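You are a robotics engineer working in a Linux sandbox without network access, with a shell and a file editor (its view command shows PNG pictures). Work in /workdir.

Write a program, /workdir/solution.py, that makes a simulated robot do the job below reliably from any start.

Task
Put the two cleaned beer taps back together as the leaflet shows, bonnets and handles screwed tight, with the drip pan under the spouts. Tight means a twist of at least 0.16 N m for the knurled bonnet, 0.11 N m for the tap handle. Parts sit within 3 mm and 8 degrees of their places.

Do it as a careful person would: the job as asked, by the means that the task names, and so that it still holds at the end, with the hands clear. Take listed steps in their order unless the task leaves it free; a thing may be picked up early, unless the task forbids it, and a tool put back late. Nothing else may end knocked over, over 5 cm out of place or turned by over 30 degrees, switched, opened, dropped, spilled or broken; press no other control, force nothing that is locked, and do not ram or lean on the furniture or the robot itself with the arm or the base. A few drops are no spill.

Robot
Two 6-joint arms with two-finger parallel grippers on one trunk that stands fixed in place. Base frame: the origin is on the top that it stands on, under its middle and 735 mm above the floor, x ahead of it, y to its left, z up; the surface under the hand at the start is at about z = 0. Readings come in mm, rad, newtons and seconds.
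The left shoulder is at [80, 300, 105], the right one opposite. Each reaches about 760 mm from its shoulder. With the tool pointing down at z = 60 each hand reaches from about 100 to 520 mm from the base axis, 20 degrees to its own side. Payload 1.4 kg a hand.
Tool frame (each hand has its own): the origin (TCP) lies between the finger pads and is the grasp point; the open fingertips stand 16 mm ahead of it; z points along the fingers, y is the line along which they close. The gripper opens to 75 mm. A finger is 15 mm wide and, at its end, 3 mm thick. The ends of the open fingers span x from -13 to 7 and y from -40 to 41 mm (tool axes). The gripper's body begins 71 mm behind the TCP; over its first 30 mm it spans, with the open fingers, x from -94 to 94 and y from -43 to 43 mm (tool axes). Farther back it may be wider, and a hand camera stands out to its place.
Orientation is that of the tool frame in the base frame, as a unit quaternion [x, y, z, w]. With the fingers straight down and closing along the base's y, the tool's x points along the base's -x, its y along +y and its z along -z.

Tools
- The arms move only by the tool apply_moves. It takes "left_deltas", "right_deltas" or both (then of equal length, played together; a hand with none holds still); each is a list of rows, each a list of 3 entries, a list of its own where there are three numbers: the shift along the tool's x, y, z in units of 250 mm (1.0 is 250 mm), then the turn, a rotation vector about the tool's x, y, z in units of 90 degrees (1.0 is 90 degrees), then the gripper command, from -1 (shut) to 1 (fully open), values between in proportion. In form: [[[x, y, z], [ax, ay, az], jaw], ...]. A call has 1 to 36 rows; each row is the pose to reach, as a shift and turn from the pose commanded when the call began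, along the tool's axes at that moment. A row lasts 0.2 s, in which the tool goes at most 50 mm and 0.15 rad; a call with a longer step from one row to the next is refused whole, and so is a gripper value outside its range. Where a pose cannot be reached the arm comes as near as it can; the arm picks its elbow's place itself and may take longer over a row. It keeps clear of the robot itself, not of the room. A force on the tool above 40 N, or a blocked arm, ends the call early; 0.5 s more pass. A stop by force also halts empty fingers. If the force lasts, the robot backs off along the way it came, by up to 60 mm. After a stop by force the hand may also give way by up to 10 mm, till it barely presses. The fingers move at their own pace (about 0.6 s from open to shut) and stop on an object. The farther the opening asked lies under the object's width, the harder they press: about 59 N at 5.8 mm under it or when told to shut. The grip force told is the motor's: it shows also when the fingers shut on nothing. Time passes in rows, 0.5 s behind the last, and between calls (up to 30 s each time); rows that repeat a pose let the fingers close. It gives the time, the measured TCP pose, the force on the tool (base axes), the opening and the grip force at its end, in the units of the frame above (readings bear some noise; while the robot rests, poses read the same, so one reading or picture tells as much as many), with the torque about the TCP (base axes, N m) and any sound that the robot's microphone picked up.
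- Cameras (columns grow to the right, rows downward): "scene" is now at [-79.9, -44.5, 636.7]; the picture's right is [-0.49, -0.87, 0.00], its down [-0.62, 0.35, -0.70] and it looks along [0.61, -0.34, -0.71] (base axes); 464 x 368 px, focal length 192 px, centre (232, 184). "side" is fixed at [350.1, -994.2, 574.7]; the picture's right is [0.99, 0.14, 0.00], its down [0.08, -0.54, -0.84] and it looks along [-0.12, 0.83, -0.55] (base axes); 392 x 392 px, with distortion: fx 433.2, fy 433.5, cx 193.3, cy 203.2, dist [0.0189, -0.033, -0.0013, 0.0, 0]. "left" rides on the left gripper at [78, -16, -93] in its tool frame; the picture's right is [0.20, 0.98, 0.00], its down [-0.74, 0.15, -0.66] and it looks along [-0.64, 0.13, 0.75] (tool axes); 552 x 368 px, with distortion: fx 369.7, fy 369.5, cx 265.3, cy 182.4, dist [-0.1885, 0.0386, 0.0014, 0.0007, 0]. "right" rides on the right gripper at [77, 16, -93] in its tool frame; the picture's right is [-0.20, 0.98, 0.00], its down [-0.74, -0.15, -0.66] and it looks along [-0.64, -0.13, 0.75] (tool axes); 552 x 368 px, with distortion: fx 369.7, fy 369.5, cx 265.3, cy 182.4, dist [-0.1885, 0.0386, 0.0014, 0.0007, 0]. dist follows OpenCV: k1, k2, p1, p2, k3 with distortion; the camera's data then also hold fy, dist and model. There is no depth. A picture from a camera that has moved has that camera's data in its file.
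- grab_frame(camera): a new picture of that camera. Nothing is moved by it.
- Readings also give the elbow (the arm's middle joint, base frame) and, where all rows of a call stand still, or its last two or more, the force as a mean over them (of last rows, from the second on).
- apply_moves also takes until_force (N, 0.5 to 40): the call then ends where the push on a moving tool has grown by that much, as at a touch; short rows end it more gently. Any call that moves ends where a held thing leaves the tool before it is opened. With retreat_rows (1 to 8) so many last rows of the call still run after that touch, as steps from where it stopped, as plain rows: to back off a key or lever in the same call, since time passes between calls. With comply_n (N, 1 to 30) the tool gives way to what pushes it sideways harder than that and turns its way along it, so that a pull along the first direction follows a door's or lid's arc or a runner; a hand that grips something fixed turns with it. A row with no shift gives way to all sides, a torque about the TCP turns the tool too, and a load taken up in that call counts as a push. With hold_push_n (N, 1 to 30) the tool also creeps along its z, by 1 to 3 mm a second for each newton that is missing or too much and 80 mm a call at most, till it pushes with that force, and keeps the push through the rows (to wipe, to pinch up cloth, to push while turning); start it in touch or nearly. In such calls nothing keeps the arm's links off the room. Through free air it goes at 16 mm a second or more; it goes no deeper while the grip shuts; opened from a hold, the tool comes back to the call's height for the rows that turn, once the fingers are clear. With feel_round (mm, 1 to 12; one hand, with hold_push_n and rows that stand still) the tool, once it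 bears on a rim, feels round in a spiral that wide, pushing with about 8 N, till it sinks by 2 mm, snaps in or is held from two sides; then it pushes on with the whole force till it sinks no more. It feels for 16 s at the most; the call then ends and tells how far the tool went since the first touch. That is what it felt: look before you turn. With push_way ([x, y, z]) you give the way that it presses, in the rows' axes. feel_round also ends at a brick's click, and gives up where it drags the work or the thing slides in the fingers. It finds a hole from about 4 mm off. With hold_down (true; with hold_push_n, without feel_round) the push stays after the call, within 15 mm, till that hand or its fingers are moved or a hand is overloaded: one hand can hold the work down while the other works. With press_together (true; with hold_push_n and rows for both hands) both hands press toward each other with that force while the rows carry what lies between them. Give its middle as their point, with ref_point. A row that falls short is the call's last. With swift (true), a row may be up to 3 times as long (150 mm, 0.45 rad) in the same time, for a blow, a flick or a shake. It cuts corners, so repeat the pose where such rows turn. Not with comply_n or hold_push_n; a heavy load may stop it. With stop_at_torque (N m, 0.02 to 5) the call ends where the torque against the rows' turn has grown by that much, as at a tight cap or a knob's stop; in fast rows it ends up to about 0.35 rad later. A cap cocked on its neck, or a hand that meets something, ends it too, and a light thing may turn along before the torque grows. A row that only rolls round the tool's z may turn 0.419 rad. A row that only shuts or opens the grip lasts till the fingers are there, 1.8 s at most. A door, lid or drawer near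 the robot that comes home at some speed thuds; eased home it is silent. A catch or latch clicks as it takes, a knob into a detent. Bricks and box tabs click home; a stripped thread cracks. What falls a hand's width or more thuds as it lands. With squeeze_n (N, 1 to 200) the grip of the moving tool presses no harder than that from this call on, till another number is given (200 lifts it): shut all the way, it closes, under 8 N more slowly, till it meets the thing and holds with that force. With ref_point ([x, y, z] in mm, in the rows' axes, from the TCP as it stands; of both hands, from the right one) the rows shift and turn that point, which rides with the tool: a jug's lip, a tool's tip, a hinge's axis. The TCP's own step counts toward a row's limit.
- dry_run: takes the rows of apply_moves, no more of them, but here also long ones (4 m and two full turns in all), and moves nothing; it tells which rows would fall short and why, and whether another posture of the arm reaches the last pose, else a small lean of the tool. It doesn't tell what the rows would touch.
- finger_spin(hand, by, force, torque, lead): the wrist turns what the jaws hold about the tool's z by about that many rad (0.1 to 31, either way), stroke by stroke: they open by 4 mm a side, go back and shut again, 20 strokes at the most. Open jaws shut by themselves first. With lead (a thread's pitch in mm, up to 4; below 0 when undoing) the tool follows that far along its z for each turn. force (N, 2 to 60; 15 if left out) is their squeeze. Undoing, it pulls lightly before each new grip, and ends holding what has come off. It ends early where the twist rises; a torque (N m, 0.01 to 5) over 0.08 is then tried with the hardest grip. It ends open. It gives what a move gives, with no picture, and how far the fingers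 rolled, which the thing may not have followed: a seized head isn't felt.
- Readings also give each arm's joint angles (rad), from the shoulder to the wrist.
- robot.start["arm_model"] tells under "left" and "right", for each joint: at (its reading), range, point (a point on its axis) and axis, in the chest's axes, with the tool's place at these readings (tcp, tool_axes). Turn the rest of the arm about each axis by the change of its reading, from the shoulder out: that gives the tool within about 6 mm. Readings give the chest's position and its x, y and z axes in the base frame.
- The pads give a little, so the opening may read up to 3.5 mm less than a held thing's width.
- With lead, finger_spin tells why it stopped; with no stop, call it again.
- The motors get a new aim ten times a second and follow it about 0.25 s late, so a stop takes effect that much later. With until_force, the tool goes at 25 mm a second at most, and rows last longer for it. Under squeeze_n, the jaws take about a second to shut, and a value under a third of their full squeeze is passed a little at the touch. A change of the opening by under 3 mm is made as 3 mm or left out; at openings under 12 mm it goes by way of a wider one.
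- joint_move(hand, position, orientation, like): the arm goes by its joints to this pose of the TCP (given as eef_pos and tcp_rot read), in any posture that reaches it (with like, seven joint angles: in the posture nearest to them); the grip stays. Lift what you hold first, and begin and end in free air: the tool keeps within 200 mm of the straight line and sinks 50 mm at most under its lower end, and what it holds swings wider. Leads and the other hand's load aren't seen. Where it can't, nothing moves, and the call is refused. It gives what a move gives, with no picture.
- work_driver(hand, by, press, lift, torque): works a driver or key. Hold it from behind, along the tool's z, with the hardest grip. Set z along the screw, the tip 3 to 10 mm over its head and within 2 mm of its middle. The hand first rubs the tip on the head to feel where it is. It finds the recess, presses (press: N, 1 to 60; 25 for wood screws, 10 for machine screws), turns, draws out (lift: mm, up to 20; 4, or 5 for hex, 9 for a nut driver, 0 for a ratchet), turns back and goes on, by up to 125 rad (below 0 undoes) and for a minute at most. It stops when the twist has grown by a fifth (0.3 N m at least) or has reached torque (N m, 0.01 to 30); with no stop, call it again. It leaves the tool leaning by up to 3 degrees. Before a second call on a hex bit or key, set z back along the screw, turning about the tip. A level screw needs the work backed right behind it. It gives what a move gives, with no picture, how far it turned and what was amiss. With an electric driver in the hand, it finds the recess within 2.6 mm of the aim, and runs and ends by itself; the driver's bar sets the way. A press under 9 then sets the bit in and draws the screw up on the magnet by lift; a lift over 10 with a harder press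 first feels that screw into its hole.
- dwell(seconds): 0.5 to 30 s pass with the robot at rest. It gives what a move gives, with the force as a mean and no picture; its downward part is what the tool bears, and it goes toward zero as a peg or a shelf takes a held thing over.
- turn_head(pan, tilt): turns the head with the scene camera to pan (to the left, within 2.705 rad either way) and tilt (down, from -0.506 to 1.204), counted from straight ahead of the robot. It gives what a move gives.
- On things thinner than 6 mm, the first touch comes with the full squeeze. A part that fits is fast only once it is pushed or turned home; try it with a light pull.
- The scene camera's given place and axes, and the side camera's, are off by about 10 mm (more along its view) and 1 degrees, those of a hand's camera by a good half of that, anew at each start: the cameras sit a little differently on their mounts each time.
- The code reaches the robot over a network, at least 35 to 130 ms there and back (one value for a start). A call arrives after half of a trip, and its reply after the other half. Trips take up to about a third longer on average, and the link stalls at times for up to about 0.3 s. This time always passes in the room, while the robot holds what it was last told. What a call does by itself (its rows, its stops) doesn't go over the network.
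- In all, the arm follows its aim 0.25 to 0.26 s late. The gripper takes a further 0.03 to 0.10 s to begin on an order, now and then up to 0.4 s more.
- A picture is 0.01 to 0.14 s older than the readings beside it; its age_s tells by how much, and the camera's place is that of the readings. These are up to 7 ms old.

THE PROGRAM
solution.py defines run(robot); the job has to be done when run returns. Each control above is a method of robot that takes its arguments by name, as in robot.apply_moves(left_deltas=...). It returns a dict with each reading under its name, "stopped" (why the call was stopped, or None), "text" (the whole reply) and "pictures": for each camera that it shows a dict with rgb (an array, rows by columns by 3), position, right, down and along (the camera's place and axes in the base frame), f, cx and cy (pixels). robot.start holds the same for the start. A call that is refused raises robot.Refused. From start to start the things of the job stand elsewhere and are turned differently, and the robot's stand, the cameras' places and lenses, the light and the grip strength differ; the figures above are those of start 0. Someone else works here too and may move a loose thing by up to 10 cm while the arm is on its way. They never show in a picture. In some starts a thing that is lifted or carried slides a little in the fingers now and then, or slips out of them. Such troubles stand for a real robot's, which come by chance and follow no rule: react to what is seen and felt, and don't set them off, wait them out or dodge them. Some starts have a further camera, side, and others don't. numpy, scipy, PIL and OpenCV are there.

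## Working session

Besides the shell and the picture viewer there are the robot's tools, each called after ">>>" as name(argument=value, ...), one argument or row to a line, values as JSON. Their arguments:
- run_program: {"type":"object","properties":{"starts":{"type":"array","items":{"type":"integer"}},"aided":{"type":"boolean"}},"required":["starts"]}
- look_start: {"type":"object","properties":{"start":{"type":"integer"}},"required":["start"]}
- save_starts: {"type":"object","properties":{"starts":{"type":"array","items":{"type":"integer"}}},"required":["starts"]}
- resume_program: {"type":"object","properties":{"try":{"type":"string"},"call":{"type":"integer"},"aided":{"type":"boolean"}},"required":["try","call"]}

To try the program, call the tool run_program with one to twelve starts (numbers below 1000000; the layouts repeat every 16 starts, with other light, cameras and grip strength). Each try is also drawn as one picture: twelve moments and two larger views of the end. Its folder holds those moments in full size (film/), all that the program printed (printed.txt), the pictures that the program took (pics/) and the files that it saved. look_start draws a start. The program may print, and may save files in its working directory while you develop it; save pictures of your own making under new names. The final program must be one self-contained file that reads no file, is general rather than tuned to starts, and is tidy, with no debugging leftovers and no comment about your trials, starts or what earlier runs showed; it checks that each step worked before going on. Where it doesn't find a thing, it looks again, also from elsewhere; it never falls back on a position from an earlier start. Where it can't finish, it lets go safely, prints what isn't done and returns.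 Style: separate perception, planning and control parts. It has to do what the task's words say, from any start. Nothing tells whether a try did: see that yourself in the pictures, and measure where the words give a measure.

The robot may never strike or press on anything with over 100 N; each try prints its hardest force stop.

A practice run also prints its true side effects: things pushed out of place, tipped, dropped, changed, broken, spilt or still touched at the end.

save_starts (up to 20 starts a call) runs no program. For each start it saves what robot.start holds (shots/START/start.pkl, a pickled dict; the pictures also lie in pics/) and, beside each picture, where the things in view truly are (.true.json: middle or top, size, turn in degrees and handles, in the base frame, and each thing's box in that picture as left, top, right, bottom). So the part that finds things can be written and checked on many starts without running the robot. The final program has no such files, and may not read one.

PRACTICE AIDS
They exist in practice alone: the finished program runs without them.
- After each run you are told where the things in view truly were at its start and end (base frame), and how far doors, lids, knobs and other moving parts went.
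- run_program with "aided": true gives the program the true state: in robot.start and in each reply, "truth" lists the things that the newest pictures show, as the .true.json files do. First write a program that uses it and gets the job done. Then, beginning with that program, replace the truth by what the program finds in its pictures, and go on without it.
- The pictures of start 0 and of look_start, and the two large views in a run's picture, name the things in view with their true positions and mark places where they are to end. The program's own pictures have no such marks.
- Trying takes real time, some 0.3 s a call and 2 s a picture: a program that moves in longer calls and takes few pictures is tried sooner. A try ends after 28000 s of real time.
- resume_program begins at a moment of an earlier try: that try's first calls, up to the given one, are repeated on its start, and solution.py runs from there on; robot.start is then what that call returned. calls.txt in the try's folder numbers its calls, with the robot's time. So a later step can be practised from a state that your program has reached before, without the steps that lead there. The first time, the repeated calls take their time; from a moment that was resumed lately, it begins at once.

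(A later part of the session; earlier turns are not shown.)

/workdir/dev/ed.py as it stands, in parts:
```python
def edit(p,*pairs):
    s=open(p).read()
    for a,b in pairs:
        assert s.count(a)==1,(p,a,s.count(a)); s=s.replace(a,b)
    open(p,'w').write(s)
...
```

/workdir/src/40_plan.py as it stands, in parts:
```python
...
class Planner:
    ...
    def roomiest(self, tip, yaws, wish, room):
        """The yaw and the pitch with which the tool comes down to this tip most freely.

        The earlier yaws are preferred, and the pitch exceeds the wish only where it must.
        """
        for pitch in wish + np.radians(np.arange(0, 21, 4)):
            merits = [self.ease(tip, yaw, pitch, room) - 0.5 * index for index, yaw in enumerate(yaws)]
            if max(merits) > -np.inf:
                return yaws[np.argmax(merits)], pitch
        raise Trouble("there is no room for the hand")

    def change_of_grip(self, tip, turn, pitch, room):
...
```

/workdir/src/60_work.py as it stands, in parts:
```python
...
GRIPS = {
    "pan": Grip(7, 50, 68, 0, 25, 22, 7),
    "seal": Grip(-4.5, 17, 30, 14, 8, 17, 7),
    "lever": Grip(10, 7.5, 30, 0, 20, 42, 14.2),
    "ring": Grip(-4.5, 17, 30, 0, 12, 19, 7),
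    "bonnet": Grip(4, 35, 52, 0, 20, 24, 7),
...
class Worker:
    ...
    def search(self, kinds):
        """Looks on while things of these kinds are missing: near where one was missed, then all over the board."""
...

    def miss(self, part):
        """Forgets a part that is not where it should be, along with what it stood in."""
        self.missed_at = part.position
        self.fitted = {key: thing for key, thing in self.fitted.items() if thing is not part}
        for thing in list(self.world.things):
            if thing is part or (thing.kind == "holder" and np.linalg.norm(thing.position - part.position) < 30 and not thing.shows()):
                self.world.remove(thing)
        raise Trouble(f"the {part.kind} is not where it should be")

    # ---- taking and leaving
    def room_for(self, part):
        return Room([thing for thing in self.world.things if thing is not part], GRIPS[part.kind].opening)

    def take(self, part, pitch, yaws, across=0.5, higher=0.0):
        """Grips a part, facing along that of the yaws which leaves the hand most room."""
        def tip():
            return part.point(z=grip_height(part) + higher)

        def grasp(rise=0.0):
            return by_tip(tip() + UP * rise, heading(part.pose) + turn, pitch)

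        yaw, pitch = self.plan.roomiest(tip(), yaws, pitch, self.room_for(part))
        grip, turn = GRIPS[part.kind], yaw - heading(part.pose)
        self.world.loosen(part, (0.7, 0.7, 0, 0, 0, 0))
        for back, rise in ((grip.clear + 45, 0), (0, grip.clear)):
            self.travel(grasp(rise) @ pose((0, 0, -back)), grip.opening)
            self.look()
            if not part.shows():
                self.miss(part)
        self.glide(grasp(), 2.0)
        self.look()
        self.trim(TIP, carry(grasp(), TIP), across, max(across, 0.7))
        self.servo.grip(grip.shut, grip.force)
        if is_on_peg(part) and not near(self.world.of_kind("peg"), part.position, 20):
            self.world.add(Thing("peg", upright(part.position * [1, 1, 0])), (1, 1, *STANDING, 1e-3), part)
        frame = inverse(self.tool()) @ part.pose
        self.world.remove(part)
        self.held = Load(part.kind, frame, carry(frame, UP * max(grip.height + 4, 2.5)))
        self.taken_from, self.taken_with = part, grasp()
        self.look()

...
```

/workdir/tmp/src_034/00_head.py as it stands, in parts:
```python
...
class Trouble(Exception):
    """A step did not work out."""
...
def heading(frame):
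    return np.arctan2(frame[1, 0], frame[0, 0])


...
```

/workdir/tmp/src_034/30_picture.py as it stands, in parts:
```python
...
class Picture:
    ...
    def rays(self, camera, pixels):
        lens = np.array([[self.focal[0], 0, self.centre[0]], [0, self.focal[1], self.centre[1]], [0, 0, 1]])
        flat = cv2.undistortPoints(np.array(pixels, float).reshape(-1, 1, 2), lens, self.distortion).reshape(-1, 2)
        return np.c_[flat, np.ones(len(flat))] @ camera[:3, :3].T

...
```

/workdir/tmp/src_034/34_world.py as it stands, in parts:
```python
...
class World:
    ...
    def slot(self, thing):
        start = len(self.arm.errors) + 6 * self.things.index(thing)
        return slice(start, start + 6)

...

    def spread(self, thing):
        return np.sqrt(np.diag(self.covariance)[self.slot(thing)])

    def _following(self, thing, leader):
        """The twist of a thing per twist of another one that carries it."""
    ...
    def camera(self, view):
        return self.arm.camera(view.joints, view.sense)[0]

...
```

```bash
cd /workdir && cat src/10_shapes.py src/30_picture.py src/32_fingers.py src/35_judge.py
```

```text
# ======================================================================================
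# Shapes of the things, each in its own frame with z up
# ======================================================================================

class Lathe:
    """A turned solid. The profile lists (radius, height) upward on the outside, then inward and down a bore.

    rims and flanks name the profile's corners and stretches whose edges show well in pictures.
    """

    AXES = {"z": np.eye(3), "x": np.eye(3)[[2, 0, 1]], "y": np.eye(3)[[1, 2, 0]]}

    def __init__(self, profile, rims=(), flanks=(), origin=(0, 0, 0), axis="z"):
        self.profile, self.rims, self.flanks = np.array(profile, float), rims, flanks
        self.frame = pose(origin, self.AXES[axis])
        self.centre = carry(self.frame, UP * (self.profile[:, 1].min() + self.profile[:, 1].max()) / 2)
        self.radius = np.hypot(self.profile[:, 0].max(), np.ptp(self.profile[:, 1]) / 2)

    def edges(self, eye, step):
        """Points and tangents of the edges that may show from the eye."""
        eye = carry(inverse(self.frame), eye)
        points, tangents = [np.zeros((0, 3))], [np.zeros((0, 3))]
        for radius, height in self.profile[list(self.rims)]:
            angles = np.linspace(0, 2 * np.pi, max(8, int(2 * np.pi * radius / step)), endpoint=False)
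            points.append(np.c_[radius * np.cos(angles), radius * np.sin(angles), np.full(len(angles), height)])
            tangents.append(np.c_[-np.sin(angles), np.cos(angles), 0 * angles])
        for i in self.flanks:
            (r0, h0), (r1, h1) = self.profile[i:i + 2]
            cosine = (r0 + (r1 - r0) / (h1 - h0) * (eye[2] - h0)) / max(np.hypot(*eye[:2]), 1e-6)
            if abs(cosine) < 1:
                count = max(1, int((h1 - h0) / step))
                for angle in np.arctan2(eye[1], eye[0]) + np.array([1, -1]) * np.arccos(cosine):
                    low, high = (np.array([r * np.cos(angle), r * np.sin(angle), h]) for r, h in ((r0, h0), (r1, h1)))
                    points.append(low + np.outer((np.arange(count) + 0.5) / count, high - low))
                    tangents.append(np.tile(high - low, (count, 1)))
        return carry(self.frame, np.vstack(points)), np.vstack(tangents) @ self.frame[:3, :3].T

    def hides(self, points, eye):
        points, eye = carry(inverse(self.frame), points), carry(inverse(self.frame), eye)
        (x, y, z), (dx, dy, dz) = points.T, unit(eye - points).T
        hit = np.zeros(len(points), bool)
        with np.errstate(all="ignore"):
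            for (r0, h0), (r1, h1) in zip(self.profile, self.profile[1:]):
                if h0 == h1:
                    way = (h0 - z) / dz
                    radius = np.hypot(x + way * dx, y + way * dy)
                    hit |= (way > 0.4) & (radius > min(r0, r1)) & (radius < max(r0, r1))
                    continue
                slope = (r1 - r0) / (h1 - h0)
                radius, growth = r0 - 0.03 * np.sign(h1 - h0) + slope * (z - h0), slope * dz
                a, b = dx * dx + dy * dy - growth ** 2, x * dx + y * dy - radius * growth
                root = np.sqrt(b * b - a * (x * x + y * y - radius ** 2))
                for way in ((root - b) / a, (-root - b) / a):
                    hit |= (way > 0.4) & (z + way * dz > min(h0, h1)) & (z + way * dz < max(h0, h1))
        return hit

    def corners(self):
        """Points whose hull encloses the solid."""
        angles = np.arange(16) * np.pi / 8
        return carry(self.frame, [(r * np.cos(a), r * np.sin(a), h) for r, h in self.profile for a in angles])

    def skin(self):
        """Points all over the solid's surface."""
        stretches = [np.linspace(a, b, 2 + int(np.linalg.norm(b - a) / 10)) for a, b in zip(self.profile, self.profile[1:])]
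        return carry(self.frame, np.vstack([circle(r, h, 3 + int(0.7 * r)) for r, h in np.unique(np.vstack(stretches), axis=0)]))


class Faceted:
    """A convex solid with flat faces; lines name the pairs of its corners between which an edge shows."""

    def __init__(self, corners, lines):
        self.points, self.lines = np.array(corners, float), lines
        self.faces = np.unique(ConvexHull(self.points).equations.round(6), axis=0)
        self.centre = self.points.mean(0)
        self.radius = np.linalg.norm(self.points - self.centre, axis=1).max()

    def edges(self, eye, step):
        points, tangents = [np.zeros((0, 3))], [np.zeros((0, 3))]
        for start, end in self.points[np.array(self.lines, int).reshape(-1, 2)]:
            count = int(np.linalg.norm(end - start) / (step * (2.5 if self.radius > 15 else 0.6)))
            points.append(start + np.outer((np.arange(count) + 0.5) / max(count, 1), end - start))
            tangents.append(np.tile(end - start, (count, 1)))
        return np.vstack(points), np.vstack(tangents)

    def hides(self, points, eye):
        heights = points @ self.faces[:, :3].T + self.faces[:, 3] + 0.05
        rates = (eye - points) @ self.faces[:, :3].T + 1e-9
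        enter, leave = np.where(rates < 0, -heights / rates, 0).max(1), np.where(rates > 0, -heights / rates, 1).min(1)
        return leave > enter

    def corners(self):
        return self.points

    def skin(self):
        """Points all over the top of the solid's bounding box."""
        low, high = self.points.min(0), self.points.max(0)
        return grid(*(np.linspace(a, b, 2 + int((b - a) / 12)) for a, b in zip(low[:2], high[:2])), high[2])


def block(low, high, inset=0.0):
    """A box whose top may be smaller than its bottom."""
    places = np.indices((2, 2, 2)).reshape(3, -1).T
    corners = low + places * np.subtract(high, low) - inset * places[:, 2:] * (2 * places - 1) * [1, 1, 0]
    top = [(1, 3), (3, 7), (7, 5), (5, 1)]
    return Faceted(corners, top + [(a - 1, b - 1) for a, b in top])


def plate(profile, thickness):
    """A flat solid whose (x, z) profile is open at the top."""
    corners = [(x, side * thickness / 2, z) for x, z in profile for side in (1, -1)]
    return Faceted(corners, [(i, i + 2) for i in range(len(corners) - 2)] + [(i, i + 1) for i in range(2, len(corners) - 2, 2)])


BOARD_SIZE = (300.0, 720.0, 9.0)
PAN_SIZE = (150.0, 50.0, 18.0)
PLATE_FRONT, PLATE_TOP = -85.0, 13.0
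RAIL_FRONT, RAIL_BACK, RAIL_SIDE, RAIL_WIDTH, RAIL_TOP = -78.0, -22.2, 77.5, 3.9, 20.1
NECK_X, NECK_Y, NECK_TOP, SOCKET_FLOOR = -8.5, 47.9, 135.8, 121.8
SPOUT_X, SPOUT_END = -43.2, 60.5
PEG_TOP, HOLDER_TOP = 8.0, 16.0
LEVER_TOP, LEVER_FOOT, BALL_IN_HOLDER, BALL_IN_TAP = 44.2, -18.0, 19.8, 129.9
RING_IN_TAP, BONNET_CEILING, BONNET_ON_THREAD, HANDLE_ON_THREAD = 133.9, 16.0, 128.3, 165.3


def stand_solids():
    solids = [
        block((PLATE_FRONT, -105, 3), (85, 105, PLATE_TOP)),
        block((RAIL_BACK, -RAIL_SIDE - RAIL_WIDTH, PLATE_TOP), (RAIL_BACK + RAIL_WIDTH, RAIL_SIDE + RAIL_WIDTH, RAIL_TOP)),
        Lathe([(0, -75), (20, -75), (20, 75), (0, 75)], flanks=[1], origin=(55.4, 0, 96.4), axis="y"),
        Lathe([(19.9, PLATE_TOP), (19.9, 96.4)], rims=[0], flanks=[0], origin=(55.4, 0, 0)),
    ]
    for side in (1, -1):
        near, far = sorted([side * RAIL_SIDE, side * (RAIL_SIDE + RAIL_WIDTH)])
        solids += [
            block((RAIL_FRONT, near, PLATE_TOP), (RAIL_BACK, far, RAIL_TOP)),
            Lathe([(12.85, 110), (12.85, NECK_TOP), (10.6, NECK_TOP), (9.5, NECK_TOP - 1.5), (9.5, SOCKET_FLOOR), (0, SOCKET_FLOOR)],
                  rims=[1, 2, 3], flanks=[0], origin=(NECK_X, side * NECK_Y, 0)),
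            Lathe([(7.05, SPOUT_END), (7.05, 82)], rims=[0], flanks=[0], origin=(SPOUT_X, side * NECK_Y, 0)),
            Lathe([(0, -43), (8, -43), (8, -28), (13, -18), (13, 27), (17, 27), (17, 55)], origin=(0, side * NECK_Y, 100), axis="x"),
        ]
    return solids


BALL = [(8.3 * np.cos(angle), 8.3 * np.sin(angle)) for angle in np.radians([-60, -45, -30, -15, 0, 15, 33.5])]
LEVER = Lathe(BALL + [(4, 4.6), (4, 32.6), (4, LEVER_TOP - 1.15), (2.85, LEVER_TOP), (0, LEVER_TOP)], rims=[6, 8, 10], flanks=[0, 1, 2, 3, 4, 5, 7, 8])
TONGUE = plate([(-5.6, -6), (-5.6, LEVER_FOOT + 2.8), (-3.8, LEVER_FOOT), (3.8, LEVER_FOOT), (5.6, LEVER_FOOT + 2.8), (5.6, -6)], 4.7)

SOLIDS = {
    "stand": stand_solids(),
    "pan": [block((-74.6, -24.6, 0.6), (74.6, 24.6, PAN_SIZE[2]), 1.2)],
    "seal": [Lathe([(8.8, 0), (8.8, 4), (6.1, 4), (6.1, 0)], rims=[0, 1, 2], flanks=[0])],
    "peg": [Lathe([(7.4, 0), (7.4, PEG_TOP), (3.4, PEG_TOP), (3.4, PEG_TOP + 4), (0, PEG_TOP + 4)])],
    "holder": [Lathe([(13.3, 0), (13.3, HOLDER_TOP), (6.5, HOLDER_TOP), (6.5, 0)], rims=[0, 1], flanks=[0])],
    "lever": [LEVER],
    "tongue": [TONGUE],
    "keyed lever": [LEVER, TONGUE],
    "ring": [Lathe([(8.85, 0), (8.85, 6), (4.6, 6), (4.6, 0)], rims=[0, 1, 2], flanks=[0])],
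    "bonnet": [Lathe([(17.5, 0), (17.5, 20), (5.3, 20), (5.3, 16), (0, 16)], rims=[0, 1, 2], flanks=[0])],
    "handle": [Lathe([(9.07, 0), (9.07, 14.5), (9.37, 14.5), (14.07, 76), (11, 85), (0, 87)], rims=[0, 2], flanks=[0, 2])],
}

# One finger in the tool frame, y counted outward from its pad: corners, the edges that show, and two convex pieces.
FINGER_CORNERS = np.array([(7, 0, 16), (7, 2.9, 16), (-6, 0, 15.2), (7.1, 0, 0), (7.1, 7.6, -11.3), (7.2, 3.2, -52),
                           (7.2, 23.4, -49.2), (-47.9, 2.1, -32.3), (12, 3, -75), (12, 32, -64), (-70, 2, -57)], float)
FINGER_EDGES = [(0, 1), (0, 2), (0, 3), (1, 4), (3, 5), (4, 6), (2, 7)]
FINGER_PIECES = [[0, 1, 2, 3, 4], [2, 3, 4, 5, 6, 7], [5, 6, 7, 8, 9, 10]]
FINGER_BASE = block((-94, 0, -75), (12, 30, -58))
PALM = block((-94, -43, -101), (35, 43, -71))
WRIST = block((-80, -35, -190), (-10, 35, -101))
HAND_CAMERA = block((60, -38, -122), (104, 38, -78))
TIP = np.array([0.0, 0.0, 16.0])
FULL_OPENING = 75.0


# ======================================================================================
# Perception: pictures and edges
# ======================================================================================

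class Picture:
    """One camera picture with its lens."""

    def __init__(self, data):
        self.rgb = np.asarray(data["rgb"], np.float32)
        self.sharp = cv2.GaussianBlur(self.rgb, (0, 0), 0.6)
        clipped = cv2.erode(self.sharp.min(2), cv2.getStructuringElement(cv2.MORPH_ELLIPSE, (5, 5))) > 242
        self.overexposed = clipped.mean() > 0.11
        self.burnt_out = clipped & self.overexposed
        self.size = np.array(self.rgb.shape[1::-1])
        self.focal = np.array([data["f"], data.get("fy", data["f"])])
        self.centre = np.array([data["cx"], data["cy"]])
        self.distortion = np.asarray(data.get("dist", np.zeros(5)), float)
        axes = np.array([data["right"], data["down"], data["along"]]).T
        self.told_pose = pose(data["position"], Rotation.from_matrix(axes).as_matrix())
        self._edge_maps = None

    def project(self, camera, points):
        local = (points - camera[:3, 3]) @ camera[:3, :3]
        depth = np.maximum(local[..., 2], 1.0)
        return self.through_lens(local[..., 0] / depth, local[..., 1] / depth)

    def through_lens(self, x, y):
        squared = np.minimum(x * x + y * y, 2.0)
        k1, k2, p1, p2, k3 = self.distortion
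        scale = 1 + squared * (k1 + squared * (k2 + squared * k3))
        bent = np.stack([x * scale + 2 * p1 * x * y + p2 * (squared + 2 * x * x),
                         y * scale + 2 * p2 * x * y + p1 * (squared + 2 * y * y)], -1)
        return bent * self.focal + self.centre

    def holds(self, pixels, border=3):
        return ((pixels >= border) & (pixels < self.size - 1 - border)).all(-1)

    def rays(self, camera, pixels):
        lens = np.array([[self.focal[0], 0, self.centre[0]], [0, self.focal[1], self.centre[1]], [0, 0, 1]])
        flat = cv2.undistortPoints(np.array(pixels, float).reshape(-1, 1, 2), lens, self.distortion).reshape(-1, 2)
        return np.c_[flat, np.ones(len(flat))] @ camera[:3, :3].T

    def edges_across(self, pixels, normals, reach):
        """Along each normal: the offsets at which the picture has an edge, and how clear each is (0 to 1)."""
        steps = np.arange(-reach - 1, reach + 1.01, 0.5)
        profiles = 0
        for side in (-1, 0, 1):
            spots = (pixels + side * normals[:, ::-1] * [-1, 1])[:, None] + steps[:, None] * normals[:, None]
            profiles = profiles + cv2.remap(self.sharp, spots.astype(np.float32), None, cv2.INTER_CUBIC, borderMode=cv2.BORDER_REPLICATE)
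        slope = np.linalg.norm(profiles[:, 4:] - profiles[:, :-4], axis=2) / 6
        before, here, after = slope[:, :-2], slope[:, 1:-1], slope[:, 2:]
        peak = (here > before) & (here >= after) & (here > 2.0)
        offsets = steps[3:-3] + 0.25 * (before - after) / np.where(peak, before - 2 * here + after, -np.inf)
        return offsets, peak * here / (here + 8)

    def edge_maps(self):
        """How clearly each pixel lies on an edge, for eight directions of the edge's normal."""
        if self._edge_maps is None:
            soft = cv2.GaussianBlur(self.rgb, (0, 0), 1.3)
            dx, dy = cv2.Sobel(soft, -1, 1, 0, scale=1 / 8), cv2.Sobel(soft, -1, 0, 1, scale=1 / 8)
            xx, xy, yy = (dx * dx).sum(2), (dx * dy).sum(2), (dy * dy).sum(2)
            slopes = np.array([np.sqrt(np.maximum(xx * c * c + 2 * xy * c * s + yy * s * s, 0))
                               for c, s in zip(np.cos(np.arange(8) * np.pi / 8), np.sin(np.arange(8) * np.pi / 8))], np.float32)
            clear = np.maximum(slopes - np.roll(slopes, 4, axis=0), 0)
            self._edge_maps = clear / (clear + 4)
        return self._edge_maps

    def edge_score(self, pixels, normals, covered=None):
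        """The mean edge clarity under outlines (last axis: their points); unseen points count a little."""
        directions = np.round(np.arctan2(normals[..., 1], normals[..., 0]) / (np.pi / 8)).astype(int) % 8
        seen = self.holds(pixels, 1)
        columns, rows = np.moveaxis(np.clip(pixels + 0.5, 0, self.size - 1).astype(int), -1, 0)
        if covered is not None:
            seen &= ~covered[rows, columns]
        return np.where(seen, self.edge_maps()[directions, rows, columns], 0.12).mean(-1)


class Outline:
    """Points on the visible edges of shapes, as a camera sees them."""

    def __init__(self, picture, camera, points, tangents, owners=None):
        self.points = points
        self.owners = np.zeros(len(points), int) if owners is None else owners
        self.pixels = picture.project(camera, points)
        slopes = np.stack([picture.project(camera, points + 0.01 * axis) - self.pixels for axis in np.eye(3)], -1) / 0.01
        along = unit(np.einsum("nij,nj->ni", slopes, tangents))
        self.normals = along[:, ::-1] * [1, -1]
        self.gradients = np.einsum("ni,nij->nj", self.normals, slopes)

    def __len__(self):
        return len(self.points)

    def keep(self, chosen):
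        for name in ("points", "owners", "pixels", "normals", "gradients"):
            setattr(self, name, getattr(self, name)[chosen])
        return self
< truncated lines 271-292 >
... return 0.0
    steps = np.arange(-play, play + 0.1, 0.5)
    offsets, clarity = picture.edges_across(outline.pixels, outline.normals, 5)
    expected = (grid(steps, steps)[:, :2] @ outline.normals.T)[..., None]
    return np.minimum((clarity * np.exp(-0.5 * ((offsets - expected) / 0.7) ** 2)).sum(2), 1).mean(1).max()


def fit_to_edges(outline_at, picture, covariance, blurs, start=None):
    """Finds the change of some parameters that lays an outline on the picture's edges.

    outline_at(change) gives the outline, its motion per parameter and each point's weight.
    Returns the change, its covariance, the last outline and the trust in each of its points.
    """
    change = np.zeros(len(covariance)) if start is None else start.copy()
    prior = information = np.linalg.inv(covariance)
    for blur in blurs:
        outline, motion, weights = outline_at(change)
        trust, step = np.zeros(len(outline)), np.zeros(len(change))
        if not len(outline):
            break
        edges = picture.edges_across(outline.pixels, outline.normals, int(2.5 * blur + 2))
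        for _ in range(6):
            offsets, trust = nearest_edges(edges, motion @ step, blur)
            weighted = motion.T * (trust * weights / min(blur, 1.5) ** 2)
            information = prior + weighted @ motion
            step = np.linalg.solve(information, weighted @ offsets - prior @ change)
        change = change + step
    return change, np.linalg.inv(information), outline, trust


def search_edges(picture, outline, motion, weights, covariance, starts=150):
    """The change of parameters, sought from many starts a few pixels apart, that lays an outline on the most edges."""
    values, vectors = np.linalg.eigh(covariance)
    root = vectors * np.sqrt(np.maximum(values, 0))
    _, sizes, ways = np.linalg.svd(motion @ root / np.sqrt(len(motion)), full_matrices=False)
    ways, sizes = root @ ways[sizes > 0.25].T, sizes[sizes > 0.25]
    basis, rows, reach = motion @ ways, np.arange(len(motion)), 20
    offsets, clarity = picture.edges_across(outline.pixels, outline.normals, reach + 0.5)
    steps = np.arange(-reach, reach + 0.1, 0.5)
    trials = np.random.default_rng(0).normal(size=(starts, len(sizes))) * np.minimum(1, 3.5 / sizes) * np.linspace(0, 1.4, starts)[:, None]
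    products = (basis[:, :, None] * basis[:, None]).reshape(len(basis), -1)
    for blur in (2.0, 1.3, 0.8):
        kernel = np.exp(-0.5 * ((steps[:, None] - steps) / blur) ** 2)
        total = clarity @ kernel
        nearest, trust = (clarity * offsets) @ kernel / np.maximum(total, 1e-9), weights[:, None] * total / (total + 0.15)
        for _ in range(5):
            columns = np.clip(np.round((trials @ basis.T + reach) * 2).astype(int), 0, len(steps) - 1)
            trusted = trust[rows, columns]
            information = (trusted @ products).reshape(starts, len(sizes), len(sizes)) + np.eye(len(sizes))
            trials = np.linalg.solve(information, ((trusted * nearest[rows, columns]) @ basis)[..., None])[..., 0]
    return ways @ trials[(np.minimum(total[rows, columns], 1) @ weights - 0.1 * (trials ** 2).sum(1)).argmax()]


def silhouette(picture, camera, hulls, grow=0):
    """The pixels covered by the convex hulls of these sets of points."""
    mask = np.zeros(picture.rgb.shape[:2], np.uint8)
    for points in hulls:
        local = carry(inverse(camera), points)
        hull = cv2.convexHull((local[:, :2] / np.maximum(local[:, 2:], 1)).astype(np.float32))[:, 0]
        border = np.linspace(hull, np.roll(hull, -1, axis=0), 40, axis=1).reshape(-1, 2)
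        pixels = picture.through_lens(*np.clip(border, -1.3, 1.3).T)
        cv2.fillPoly(mask, [(pixels * 8).astype(np.int32)], 1, shift=3)
    if grow:
        mask = cv2.dilate(mask, cv2.getStructuringElement(cv2.MORPH_ELLIPSE, (2 * grow + 1, 2 * grow + 1)))
    return mask > 0


def finger_corners(opening, side):
    return (FINGER_CORNERS + [0, opening / 2, 0]) * [1, side, 1]


def finger_hulls(opening, sides=(1, -1)):
    return [finger_corners(opening, side)[piece] for side in sides for piece in FINGER_PIECES] + [PALM.corners()]


def finger_outline(picture, mount, opening):
    points, tangents = [], []
    for side in (1, -1):
        corners = finger_corners(opening, side)
        for first, second in FINGER_EDGES:
            way = corners[second] - corners[first]
            count = max(3, int(np.linalg.norm(way) / 1.5))
            points.append(corners[first] + np.outer((np.arange(count) + 1) / (count + 1), way))
            tangents.append(np.tile(way, (count, 1)))
    outline = Outline(picture, mount, np.vstack(points), np.vstack(tangents))
    outline.keep(picture.holds(outline.pixels, 5))
    mask = silhouette(picture, mount, finger_hulls(opening))
    inside = [mask[tuple((outline.pixels + gap * outline.normals + 0.5).astype(int).T[::-1])] for gap in (-3, 3)]
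    return outline.keep(inside[0] != inside[1])


def best_shift(picture, outline, reach, covered=None, rolls=(0.0,)):
    """How far each outline point moves across itself under the shift and roll that suit the picture best."""
    thinned = slice(None, None, max(1, len(outline) // 250))
    middle = outline.pixels.mean(0)
    sideways = (outline.pixels - middle)[:, ::-1] * [-1, 1]
    steps = np.arange(-(reach // 2) * 2, reach + 1, 2)
    shifts = np.stack(np.meshgrid(steps, steps), -1).reshape(-1, 1, 2)
    scores = np.array([picture.edge_score((outline.pixels + roll * sideways)[thinned] + shifts, outline.normals[thinned], covered)
                       for roll in rolls])
    roll, shift = np.unravel_index(scores.argmax(), scores.shape)
    return ((shifts[shift] + rolls[roll] * sideways) * outline.normals).sum(1)


def change_for(offsets, motion, covariance):
    """The likeliest change of parameters that moves an outline by about these offsets."""
    weighted = motion.T * (10 / len(offsets))
    return np.linalg.solve(np.linalg.inv(covariance) + weighted @ motion, weighted @ offsets)


def fit_fingers(picture, opening, mount, covariance, depth=None):
    """Refines the camera's pose in the tool frame; with a depth, starts from a wide search that much nearer."""
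    def outline_at(change):
        camera = nudged(mount, change)
        outline = finger_outline(picture, camera, opening)
        return outline, -outline.motion(camera[:3, 3]), np.full(len(outline), 0.5)

    start, blurs = np.zeros(6), (2.5, 1.5, 0.8)
    if depth is not None:
        start[:3], blurs = depth * mount[:3, 2], (6, 4) + blurs
        for reach in (40, 12):
            outline, motion, _ = outline_at(start)
            start += change_for(best_shift(picture, outline, reach, rolls=(-0.03, 0, 0.03)), motion, covariance)
    change, covariance, _, trust = fit_to_edges(outline_at, picture, covariance, blurs, start)
    return trust.mean(), nudged(mount, change), covariance


def find_mount(shots, told_mount):
    """The hand camera's true pose in the tool frame, from (picture, opening) pairs; None if the fingers don't show."""
    covariance = np.diag([7.0] * 3 + [0.01] * 3) ** 2
    fits = [fit_fingers(*shots[0], told_mount, covariance, depth) for depth in range(-18, 19, 6)]
    match, mount, covariance = max(fits, key=lambda fit: fit[0])
    for shot in shots[1:]:
        match, mount, covariance = fit_fingers(*shot, mount, covariance)
    return mount if match > 0.6 else None


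# ======================================================================================
# Perception: the part in the hand, and how parts sit
# ======================================================================================

Fit = namedtuple("Fit", "score match seen pose covariance")


def fit_shape(picture, outline_for, frame, pivot, covariance, search=True):
    """The pose near a frame at which outline_for(pose) suits the picture best. The covariance is of a twist about the pivot."""
    def moved(change):
        return shifted(turned(frame, pivot, change[3:]), change[:3])

    def outline_at(change):
        outline = outline_for(moved(change))
        return outline, outline.motion(pivot + change[:3]), point_weights(outline, ["part"])

    start = np.zeros(6)
    outline, motion, weights = outline_at(start)
    if search and len(outline) >= 10:
        start = search_edges(picture, outline, motion, weights, covariance)
    change, left, _, trust = fit_to_edges(outline_at, picture, covariance, (1.5, 0.8), start)
    outline = outline_for(moved(change))
    if min(len(outline), len(trust)) < 10:
        return Fit(0.0, 0.0, 0, frame, covariance)
    return Fit(clarity_near(picture, outline, 0) - 0.012 * change @ np.linalg.solve(covariance, change), trust.mean(), len(trust), moved(change), left)


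class Load(Thing):
    """The part in the hand, with its pose in the tool frame. It may sink between the pads, or be pushed askew."""

    PLAY = np.diag([0.6, 0.15, 0.6, 0.007, 0.018, 0.007]) ** 2
    ASKEW = np.diag([1.2, 0.2, 1.5, 0.02, 0.1, 0.02]) ** 2

    def __init__(self, kind, frame, grip_point):
        """The part as it stood between the open fingers; the pads centre it and lay its axis in their plane."""
        squared = turned(frame, grip_point, cross(frame[:3, 2], unit(frame[:3, 2] * [1, 0, 1])))
        super().__init__(kind, shifted(squared, [0, -grip_point[1], 0]))
        self.grip_point, self.covariance = grip_point * [1, 0, 1], self.PLAY

    def hulls(self):
        return [carry(self.pose, solid.corners()) for solid in SOLIDS[self.kind]]

    def observe(self, view, down, blockers):
        """Corrects the pose by the picture, allowing for a slip if that suits it clearly better. All is in the tool frame."""
        def outline_for(frame):
            outline = outline_of(view.picture, view.mount, [(self.kind, frame)], None, blockers, 3)
            return outline.keep(~view.behind_fingers(outline))

        def fit_after(sink, doubt, search=True):
            fit = fit_shape(view.picture, outline_for, shifted(self.pose, sink * down[:3]), self.grip_point, self.covariance + doubt, search)
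            return fit._replace(score=fit.score - (sink / 36) ** 2)

        down = np.r_[down * [1, 0, 1], 0, 0, 0]
        steady = fit_after(0, self.PLAY / 16, False)
        slips = [fit_after(sink, self.PLAY * sink / 2 + 2 * np.outer(down, down)) for sink in (2, 5, 8, 11)] + [fit_after(0, self.ASKEW)]
        slipped = max(slips, key=lambda fit: fit.score)
        fit = slipped if slipped.score > 1.2 * steady.score + 0.03 else steady
        self.match, self.seen = fit.match, fit.seen
        if self.shows():
            self.pose, self.covariance = fit.pose, fit.covariance
        view.covered = view.fingers | silhouette(view.picture, view.mount, self.hulls(), 3)


def turn_of_tongue(sights):
    """The turn about its stem at which the held lever's tongue shows best. Sights are views with the lever's pose in the tool frame."""
    def clarity(view, frame, yaw):
        outline = outline_of(view.picture, view.mount, [("tongue", frame @ upright(0, yaw))], view.fingers, [("lever", frame)], 2)
        return clarity_near(view.picture, outline, 1.5)

    yaws = np.radians(np.arange(-90, 90, 3))
    scores = np.array([sum(clarity(*each, yaw) for each in sights) for yaw in yaws])
    return yaws[sum(np.roll(scores, shift) for shift in range(-3, 4)).argmax()]


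class TwistGauge:
    """Judges a thread by how far the torque readings, in N m, have grown over those of its first free turn."""

    def __init__(self, least):
        self.least, self.readings = least, []
        self.seated = self.tight = False

    def add(self, reading):
        """Tight is well beyond the least twist; just beyond it will do once the fingers have slipped round for long."""
        self.readings.append(reading)
        growths = np.array(self.readings) - min(np.median(self.readings[:12]), 0.18)
        self.seated = growths[-1] > 0.09 or (self.seated and growths[-4:].mean() > 0.05)
        self.tight = growths.max() > self.least + (0.03 if (growths > 0.09).sum() > 30 else 0.16)


def pan_poses():
    """The ways in which the pan may lie at the stand, in its frame, each with its play to the side."""
    roll = np.arctan2(RAIL_TOP - PLATE_TOP, PAN_SIZE[0])
    for side in (1, -1):
        for x in range(-84, -46, 4):
            yield pose((x, 2 * side, PLATE_TOP)), 1.5
            for y in (5, 10):
                yield pose((x, y * side, (PLATE_TOP + RAIL_TOP) / 2), rotation([side * roll, 0, 0])), 2.0
        for gap in range(22, 48, 5):
            yield pose((PLATE_FRONT - gap, 3 * side, 0), rotation([0, -np.arctan2(PLATE_TOP, gap), 0])) @ pose((PAN_SIZE[1] / 2, 0, 0)), 2.5
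            yield pose((PLATE_FRONT - gap - 4, 3 * side, 0)), 2.5


def pan_at_stand(sights):
    """How the pan lies: on the plate, with one end on a rail, leaning on the plate's edge, or before it.

    Sights are views with the camera's pose in the stand's frame.
    """
    results = []
    for frame, play in pan_poses():
        fit, scores = Fit(0, 0, 0, frame @ upright(0, np.pi / 2), np.diag([2.0, play, 0.3, 0.003, 0.005, 0.03]) ** 2), []
        for view, camera in sights:
            def outline_for(frame):
                return outline_of(view.picture, camera, [("pan", frame)], view.covered, [("stand", np.eye(4))])

            fit = fit_shape(view.picture, outline_for, fit.pose, fit.pose[:3, 3], fit.covariance + np.diag([0.3] * 3 + [0.002] * 3) ** 2)
            scores.append(fit.score)
        results.append(fit._replace(score=np.mean(scores)))
    return max(results, key=lambda fit: fit.score)


def shows_red(picture, camera, frame, covered, solids=()):
    """Whether the face of a seal at this pose is red, where neither the covered pixels nor the solids hide it."""
    face = carry(frame, circle(7.4, 4, 36))
    for solid in solids:
        face = face[~solid.hides(face, camera[:3, 3])]
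    logs = np.log(picture.sharp + 6)
    redness = sample(logs[..., 0] - logs[..., 1], picture, picture.project(camera, face), covered)
    return (redness > 0.5).sum() > max(4, np.isfinite(redness).sum() / 2)


def seal_in_socket(view, camera, side):
    """Tells whether a tap's seal shows "seated" or "askew", else None. The camera is given in the stand's frame."""
    def clarity(frame):
        outline = outline_of(view.picture, camera, [("seal", frame)], view.covered, [("stand", np.eye(4))], 2)
        return clarity_near(view.picture, outline, 1) * min(1, len(outline) / 25)

    def is_red(frame):
        return shows_red(view.picture, camera, frame, view.covered, SOLIDS["stand"])

    seated = pose((NECK_X, side * NECK_Y, SOCKET_FLOOR))
    askew = max((seated @ pose(UP * (8.8 * np.sin(tilt) + 1.2) + level(way), rotation(-tilt * level(way + np.pi / 2))) @ pose((0, 0, -2))
                 for tilt, way in product((0.45, 0.55, 0.65), np.arange(16) * np.pi / 8)), key=clarity)
    if clarity(askew) > max(0.48, clarity(seated)) and is_red(askew):
        return "askew"
    return "seated" if is_red(seated) else None
```

```bash
cd /workdir && export PYTHONPATH=$PYTHONPATH:dev && cat tmp/sw_b.txt | tail -8; python - <<'E'
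from ed import edit
edit('src/40_plan.py',('''        """The yaw and the pitch with which the tool comes down to this tip most freely.
''','''        """The yaw and the pitch with which the tool comes down to this tip most freely; or None.
'''),('''                return yaws[np.argmax(merits)], pitch
        raise Trouble("there is no room for the hand")
''','''                return yaws[np.argmax(merits)], pitch
        return None
'''))
edit('src/60_work.py',('''        yaw, pitch = self.plan.roomiest(tip(), yaws, pitch, self.room_for(part))
        grip, turn = GRIPS[part.kind], yaw - heading(part.pose)
''','''        approach = self.plan.roomiest(tip(), yaws, pitch, self.room_for(part))
        if approach is None:
            self.miss(part, "lies where the hand has no room")
        grip, turn, pitch = GRIPS[part.kind], approach[0] - heading(part.pose), approach[1]
'''),('''    def miss(self, part):
        """Forgets a part that is not where it should be, along with what it stood in."""
''','''    def miss(self, part, fault="is not where it should be"):
        """Forgets a part, along with what it stood in, so that it is looked for anew."""
'''),('''        raise Trouble(f"the {part.kind} is not where it should be")
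''','''        raise Trouble(f"the {part.kind} {fault}")
'''))
E
python dev/build.py tmp/clean.py; cat > dev/unused.py <<'E'
import ast,sys,collections,re
src=open(sys.argv[1]).read(); t=ast.parse(src)
used=collections.Counter()
for n in ast.walk(t):
    if isinstance(n,ast.Name) and isinstance(n.ctx,ast.Load): used[n.id]+=1
    if isinstance(n,ast.Attribute) and isinstance(n.ctx,ast.Load): used['.'+n.attr]+=1
for n in t.body:
    if isinstance(n,(ast.FunctionDef,ast.ClassDef)) and not used[n.name]: print('unused',n.name)
    if isinstance(n,ast.Assign):
        for x in ast.walk(n):
            if isinstance(x,ast.Name) and isinstance(x.ctx,ast.Store) and not used[x.id]: print('unused const',x.id)
    if isinstance(n,(ast.Import,ast.ImportFrom)):
        for a in n.names:
            if not used[(a.asname or a.name)]: print('unused import',a.name)
    if isinstance(n,ast.ClassDef):
        for m in n.body:
            if isinstance(m,ast.FunctionDef) and not m.name.startswith('__') and not m.decorator_list and not re.search(r'\.'+m.name+r'\(',src): print('uncalled method',n.name,m.name)
for n in ast.walk(t):
    if isinstance(n,ast.Attribute) and isinstance(n.ctx,ast.Store) and not used['.'+n.attr]: print('unused attr',n.attr)
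    if isinstance(n,ast.FunctionDef):
        loads={x.id for x in ast.walk(n) if isinstance(x,ast.Name) and isinstance(x.ctx,ast.Load)}
        for a in n.args.args:
            if a.arg not in loads and a.arg!='self': print('unused arg',n.name,a.arg)
        for x in ast.walk(n):
            if isinstance(x,ast.Name) and isinstance(x.ctx,ast.Store) and x.id not in loads and x.id!='_': print('unused local',n.name,x.id)
print(collections.Counter(len(l)//10*10 for l in src.split('\n') if len(l)>110))
E
python dev/unused.py tmp/clean.py; grep -n "rays\|\.spread(" dev/*.py | head; sed -n 88,115p src/30_picture.py
```

```text
bonnet -1 0
  100         .        
   75     # # . . .    
   50   . # # . . . .  
   25   # . . . . . .  
    0 # # # . . . . . .
uncalled method Picture rays
uncalled method World spread
unused run
unused arg edges eye
Counter({110: 66, 120: 36, 130: 23, 140: 8, 150: 4})
dev/e1.py:3:    for t in w.world.things: say(t.kind,t.position,round(np.degrees(heading(t.pose)),1),t.sightings,w.world.spread(t)[:3])
dev/f1.py:21:    d=rays(p,[uv])[0]@M[:3,:3].T; return M[:3,3]+d*(y-M[1,3])/d[1]
dev/t3.py:18:for t in W.things: print(t.kind,carry(inverse(stand.pose),t.position)+[380,-260,0],W.spread(t)[:3])
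dev/v0.py:17:def rays(p,uv):
        self.gradients = np.einsum("ni,nij->nj", self.normals, slopes)

    def __len__(self):
        return len(self.points)

    def keep(self, chosen):
        for name in ("points", "owners", "pixels", "normals", "gradients"):
            setattr(self, name, getattr(self, name)[chosen])
        return self

    def keep_seen(self, picture, covered=None):
        columns, rows = self.keep(picture.holds(self.pixels)).pixels.astype(int).T
        return self.keep(~(picture.burnt_out if covered is None else picture.burnt_out | covered)[rows, columns])

    def motion(self, pivot):
        """How far each edge point moves across itself, in pixels, per twist of its shape about the pivot."""
        return np.c_[self.gradients, cross(self.points - pivot, self.gradients)]


def nearest_edges(edges, expected, blur):
    """The edge near each expected offset, and the trust (0 to 1) that there is one."""
    offsets, clarity = edges
    weights = clarity * np.exp(-0.5 * ((offsets - expected[:, None]) / blur) ** 2)
    total = weights.sum(1)
    return (weights * offsets).sum(1) / np.maximum(total, 1e-12), total / (total + 0.15)


def clarity_near(picture, outline, play):
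```

```bash
cd /workdir && export PYTHONPATH=$PYTHONPATH:dev && python - <<'E'
from ed import edit
edit('src/30_picture.py',('''    def rays(self, camera, pixels):
        lens = np.array([[self.focal[0], 0, self.centre[0]], [0, self.focal[1], self.centre[1]], [0, 0, 1]])
        flat = cv2.undistortPoints(np.array(pixels, float).reshape(-1, 1, 2), lens, self.distortion).reshape(-1, 2)
        return np.c_[flat, np.ones(len(flat))] @ camera[:3, :3].T

''',''))
edit('src/34_world.py',('''    def spread(self, thing):
        return np.sqrt(np.diag(self.covariance)[self.slot(thing)])

''',''))
E
python dev/build.py tmp/before_wrap.py; awk 'length>120 {print FILENAME":"FNR":"$0}' src/*.py | sed 's/^src\///'; cat dev/noscrew.py; cat dev/build.py
```

```text
10_shapes.py:64:        stretches = [np.linspace(a, b, 2 + int(np.linalg.norm(b - a) / 10)) for a, b in zip(self.profile, self.profile[1:])]
10_shapes.py:65:        return carry(self.frame, np.vstack([circle(r, h, 3 + int(0.7 * r)) for r, h in np.unique(np.vstack(stretches), axis=0)]))
10_shapes.py:111:    return Faceted(corners, [(i, i + 2) for i in range(len(corners) - 2)] + [(i, i + 1) for i in range(2, len(corners) - 2, 2)])
10_shapes.py:128:        block((RAIL_BACK, -RAIL_SIDE - RAIL_WIDTH, PLATE_TOP), (RAIL_BACK + RAIL_WIDTH, RAIL_SIDE + RAIL_WIDTH, RAIL_TOP)),
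10_shapes.py:136:            Lathe([(12.85, 110), (12.85, NECK_TOP), (10.6, NECK_TOP), (9.5, NECK_TOP - 1.5), (9.5, SOCKET_FLOOR), (0, SOCKET_FLOOR)],
10_shapes.py:139:            Lathe([(0, -43), (8, -43), (8, -28), (13, -18), (13, 27), (17, 27), (17, 55)], origin=(0, side * NECK_Y, 100), axis="x"),
10_shapes.py:145:LEVER = Lathe(BALL + [(4, 4.6), (4, 32.6), (4, LEVER_TOP - 1.15), (2.85, LEVER_TOP), (0, LEVER_TOP)], rims=[6, 8, 10], flanks=[0, 1, 2, 3, 4, 5, 7, 8])
10_shapes.py:146:TONGUE = plate([(-5.6, -6), (-5.6, LEVER_FOOT + 2.8), (-3.8, LEVER_FOOT), (3.8, LEVER_FOOT), (5.6, LEVER_FOOT + 2.8), (5.6, -6)], 4.7)
10_shapes.py:159:    "handle": [Lathe([(9.07, 0), (9.07, 14.5), (9.37, 14.5), (14.07, 76), (11, 85), (0, 87)], rims=[0, 2], flanks=[0, 2])],
20_arm.py:20:        self.tool = pose(np.array(model["tcp"]) + chest, Rotation.from_matrix(np.array(model["tool_axes"]).T).as_matrix())
20_arm.py:83:        spots = np.array([(pivots[1] + pivots[2]) / 2, (pivots[2] + pivots[3]) / 2, pivots[3], pivots[4], carry(tool, [0, 0, -110])])
20_arm.py:91:        true = joints + error["offset"] + error["drift"] + error["play"] * sense + error["gain"] * (joints - self.USUAL_POSTURE)
30_picture.py:44:            profiles = profiles + cv2.remap(self.sharp, spots.astype(np.float32), None, cv2.INTER_CUBIC, borderMode=cv2.BORDER_REPLICATE)
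30_picture.py:58:                               for c, s in zip(np.cos(np.arange(8) * np.pi / 8), np.sin(np.arange(8) * np.pi / 8))], np.float32)
30_picture.py:80:        slopes = np.stack([picture.project(camera, points + 0.01 * axis) - self.pixels for axis in np.eye(3)], -1) / 0.01
30_picture.py:152:    trials = np.random.default_rng(0).normal(size=(starts, len(sizes))) * np.minimum(1, 3.5 / sizes) * np.linspace(0, 1.4, starts)[:, None]
30_picture.py:157:        nearest, trust = (clarity * offsets) @ kernel / np.maximum(total, 1e-9), weights[:, None] * total / (total + 0.15)
32_fingers.py:46:    scores = np.array([picture.edge_score((outline.pixels + roll * sideways)[thinned] + shifts, outline.normals[thinned], covered)
34_world.py:36:        """Which points of an outline in the tool frame the fingers may hide; one hides nothing on the camera's side of its pad."""
34_world.py:38:        return np.any([mask[rows, columns] & (np.maximum(side * outline.points[:, 1], side * self.mount[1, 3]) > self.opening / 2 - 1)
34_world.py:159:        for reach, rolls in ((min(60, int(3 * spread)), np.arange(-4, 5) * 0.025), (10, (-0.015, 0, 0.015))) if spread > 5 else ():
35_judge.py:9:    """The pose near a frame at which outline_for(pose) suits the picture best. The covariance is of a twist about the pivot."""
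35_judge.py:25:    return Fit(clarity_near(picture, outline, 0) - 0.012 * change @ np.linalg.solve(covariance, change), trust.mean(), len(trust), moved(change), left)
35_judge.py:44:        """Corrects the pose by the picture, allowing for a slip if that suits it clearly better. All is in the tool frame."""
35_judge.py:50:            fit = fit_shape(view.picture, outline_for, shifted(self.pose, sink * down[:3]), self.grip_point, self.covariance + doubt, search)
35_judge.py:55:        slips = [fit_after(sink, self.PLAY * sink / 2 + 2 * np.outer(down, down)) for sink in (2, 5, 8, 11)] + [fit_after(0, self.ASKEW)]
35_judge.py:65:    """The turn about its stem at which the held lever's tongue shows best. Sights are views with the lever's pose in the tool frame."""
35_judge.py:67:        outline = outline_of(view.picture, view.mount, [("tongue", frame @ upright(0, yaw))], view.fingers, [("lever", frame)], 2)
35_judge.py:99:            yield pose((PLATE_FRONT - gap, 3 * side, 0), rotation([0, -np.arctan2(PLATE_TOP, gap), 0])) @ pose((PAN_SIZE[1] / 2, 0, 0)), 2.5
35_judge.py:110:        fit, scores = Fit(0, 0, 0, frame @ upright(0, np.pi / 2), np.diag([2.0, play, 0.3, 0.003, 0.005, 0.03]) ** 2), []
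35_judge.py:115:            fit = fit_shape(view.picture, outline_for, fit.pose, fit.pose[:3, 3], fit.covariance + np.diag([0.3] * 3 + [0.002] * 3) ** 2)
35_judge.py:141:    askew = max((seated @ pose(UP * (8.8 * np.sin(tilt) + 1.2) + level(way), rotation(-tilt * level(way + np.pi / 2))) @ pose((0, 0, -2))
36_search.py:45:        "dark wood": ramp(red, 0.2, 0.32) * ramp(red, 0.85, 0.65) * ramp(yellow - red, 0.1, -0.02) * ramp(light, 0.1, -0.15),
36_search.py:46:        "light wood": ramp(yellow, 0.1, 0.18) * ramp(red, 0.05, 0.11) * ramp(red + yellow, 0.7, 0.55) * ramp(light, -1.05, -0.8),
36_search.py:63:    means = [mean_seen(sample(cue, picture, picture.project(camera, places[:, None] + points), covered)) for points in (inside, outside)]
36_search.py:78:        scores = np.array([contrast(cue, picture, camera, places, carry(upright(0, yaw), inside), carry(upright(0, yaw), outside)) for yaw in yaws])
36_search.py:83:    _, board = best_pose(greyness, grid(np.arange(200, 601, 20), np.arange(-600, 601, 20)), yaws, border(30), border(-30))
36_search.py:85:    score, board = best_pose(greyness, board[:3, 3] + grid(near, near), heading(board) + np.radians(np.arange(-6, 7)), border(8), border(-8))
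36_search.py:135:        score, frame = best_by_edges(view.picture, camera, kind, places, np.radians(np.arange(-90, 90, 4)), view.covered)
36_search.py:159:            lever = world.add(Thing("lever", upright(holder.point(z=BALL_IN_HOLDER))), (0.4, 0.4, 0.3, 0.03, 0.03, 1e-3), holder)
36_search.py:189:                rivals = near([thing for thing in world.things if thing is not new], new.position, 70 if kind == "pan" else 18)
36_search.py:190:                rivals = [thing for thing in rivals if thing.kind == kind or (kind != "pan" and thing.kind not in ("stand", "lever", "peg"))]
36_search.py:191:                wins = new.shows() and new.match > max([0.55 if faint else 0.7] + [thing.match + 0.04 for thing in rivals])
40_plan.py:81:        return joints if joints is not None and self.chain.margin(joints) >= margin and self._off_itself(joints) > 90 else None
40_plan.py:109:        ends = [(tool[:3, 3], room.gap(tool) - 1.5) for tool in (self.arm.forward(joints)[0] for joints in (start, goal))]
40_plan.py:143:        """The pitch at which the tool swings farthest about the vertical through this tip, and the least and most yaw."""
40_plan.py:179:        """The yaws at which to leave a thing at this tip and to take it again, so that the grip turns by this much or half a turn less."""
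40_plan.py:182:        return max(pairs, key=lambda pair: min(self.ease(tip, yaw, pitch, room) - abs(yaw - self.bearing(tip)) for yaw in pair))
40_plan.py:194:            stops += [(bearing, 205, 18) for bearing in bearings] + [(bearing + 0.1, 165, 6) for bearing in bearings[::-1]]
40_plan.py:202:        return [stop for stop in stops if room.gap(stop) > TRAVEL_GAP and self.joints_for(stop, margin=0.05) is not None]
50_servo.py:55:                rows.append([(step[:3, 3] / 250).tolist(), (rotation_vector(step[:3, :3]) / (np.pi / 2)).tolist(), 2 * self.jaw / FULL_OPENING - 1])
50_servo.py:67:        self._take(self.robot.joint_move(hand=self.hand, position=tool[:3, 3].tolist(), orientation=Rotation.from_matrix(tool[:3, :3]).as_quat().tolist(),
60_work.py:20:ASIDES = np.array([(0, 0, 0), (0, 0, 0), (0, 0.6, 0), (0, -0.6, 0), (1, 0, 0), (-1, 0, 0), (0, 1.2, 0), (0, -1.2, 0), (2, 0, 0), (-2, 0, 0)])
60_work.py:105:        self.servo.follow(self.plan.route(self.servo.joints, goal, Room(self.world.things, widest, self.held)), pace, opening)
60_work.py:263:            if thing is part or (thing.kind == "holder" and np.linalg.norm(thing.position - part.position) < 30 and not thing.shows()):
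60_work.py:303:        """Sinks a spot of the load by this depth past the pose place(), trying again a little aside while it meets a rim."""
70_steps.py:12:# The thread's lead, the part's height when it is home, the least twist in N m, and the turn in rad that is more than enough.
70_steps.py:27:    """Takes the pan across its middle. If it lies too near the stand for a finger, it is first drawn away by its rim."""
70_steps.py:46:        frame = pose((PAN_LAID, 0, PLATE_TOP + (PAN_LAID - PLATE_FRONT) * np.tan(PAN_TILT) + 0.5), rotation([0, -PAN_TILT, 0]))
70_steps.py:47:        options = [worker.stand.pose @ shifted(frame, shift) @ upright(0, yaw) @ inverse(worker.held.pose) for yaw in (np.pi / 2, -np.pi / 2)]
70_steps.py:142:    """Takes a round part, leaning the tool as it must to hold the part at the highest level. Returns the tool's pose there."""
70_steps.py:161:    """Brings a part to a tap and lets it go. One that leaves the fingers early, right over the tap, may have landed well all the same."""
70_steps.py:169:    worker.fitted[kind, side] = worker.let_go(upright(on_axis(worker, side, height)), (0.3, 0.3, spread, tilt, tilt, 1e-3), worker.stand)
70_steps.py:208:    """Makes sure that the seal lies on the floor of the socket; one that hangs askew is poked down with the shut fingers."""
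70_steps.py:210:        return by_tip(on_axis(worker, side, NECK_TOP - depth), worker.plan.bearing(on_axis(worker, side, 0)) + turn, np.radians(12))
70_steps.py:258:    pitch = plan.least_pitch(lambda pitch: [by_tip(on_axis(worker, side, NECK_TOP + 40), slot + turn, pitch) for turn in (-0.45, 0, 0.45)], np.radians(8))
70_steps.py:310:    others = [thing for thing in worker.world.things if thing is not worker.stand and thing not in near(worker.world.things, tip(), 30)]
80_job.py:18:        tasks.append((f"{kind} of the {tap} tap", (kind, side), partial(put_on_tap, bring, side=side), partial(finish, side=side)))

def screw_tight(kind,worker,side): worker.rise(GRIPS[kind].clear/2)
"""concatenate src into a module; usage: build.py out [extra files]"""
import glob,sys
def source(extra=()):
    return ''.join(open(f).read() for f in sorted(glob.glob('/workdir/src/*.py'))+list(extra)).rstrip()+'\n'
if __name__=='__main__':
    open(sys.argv[1],'w').write(source(sys.argv[2:]))
```

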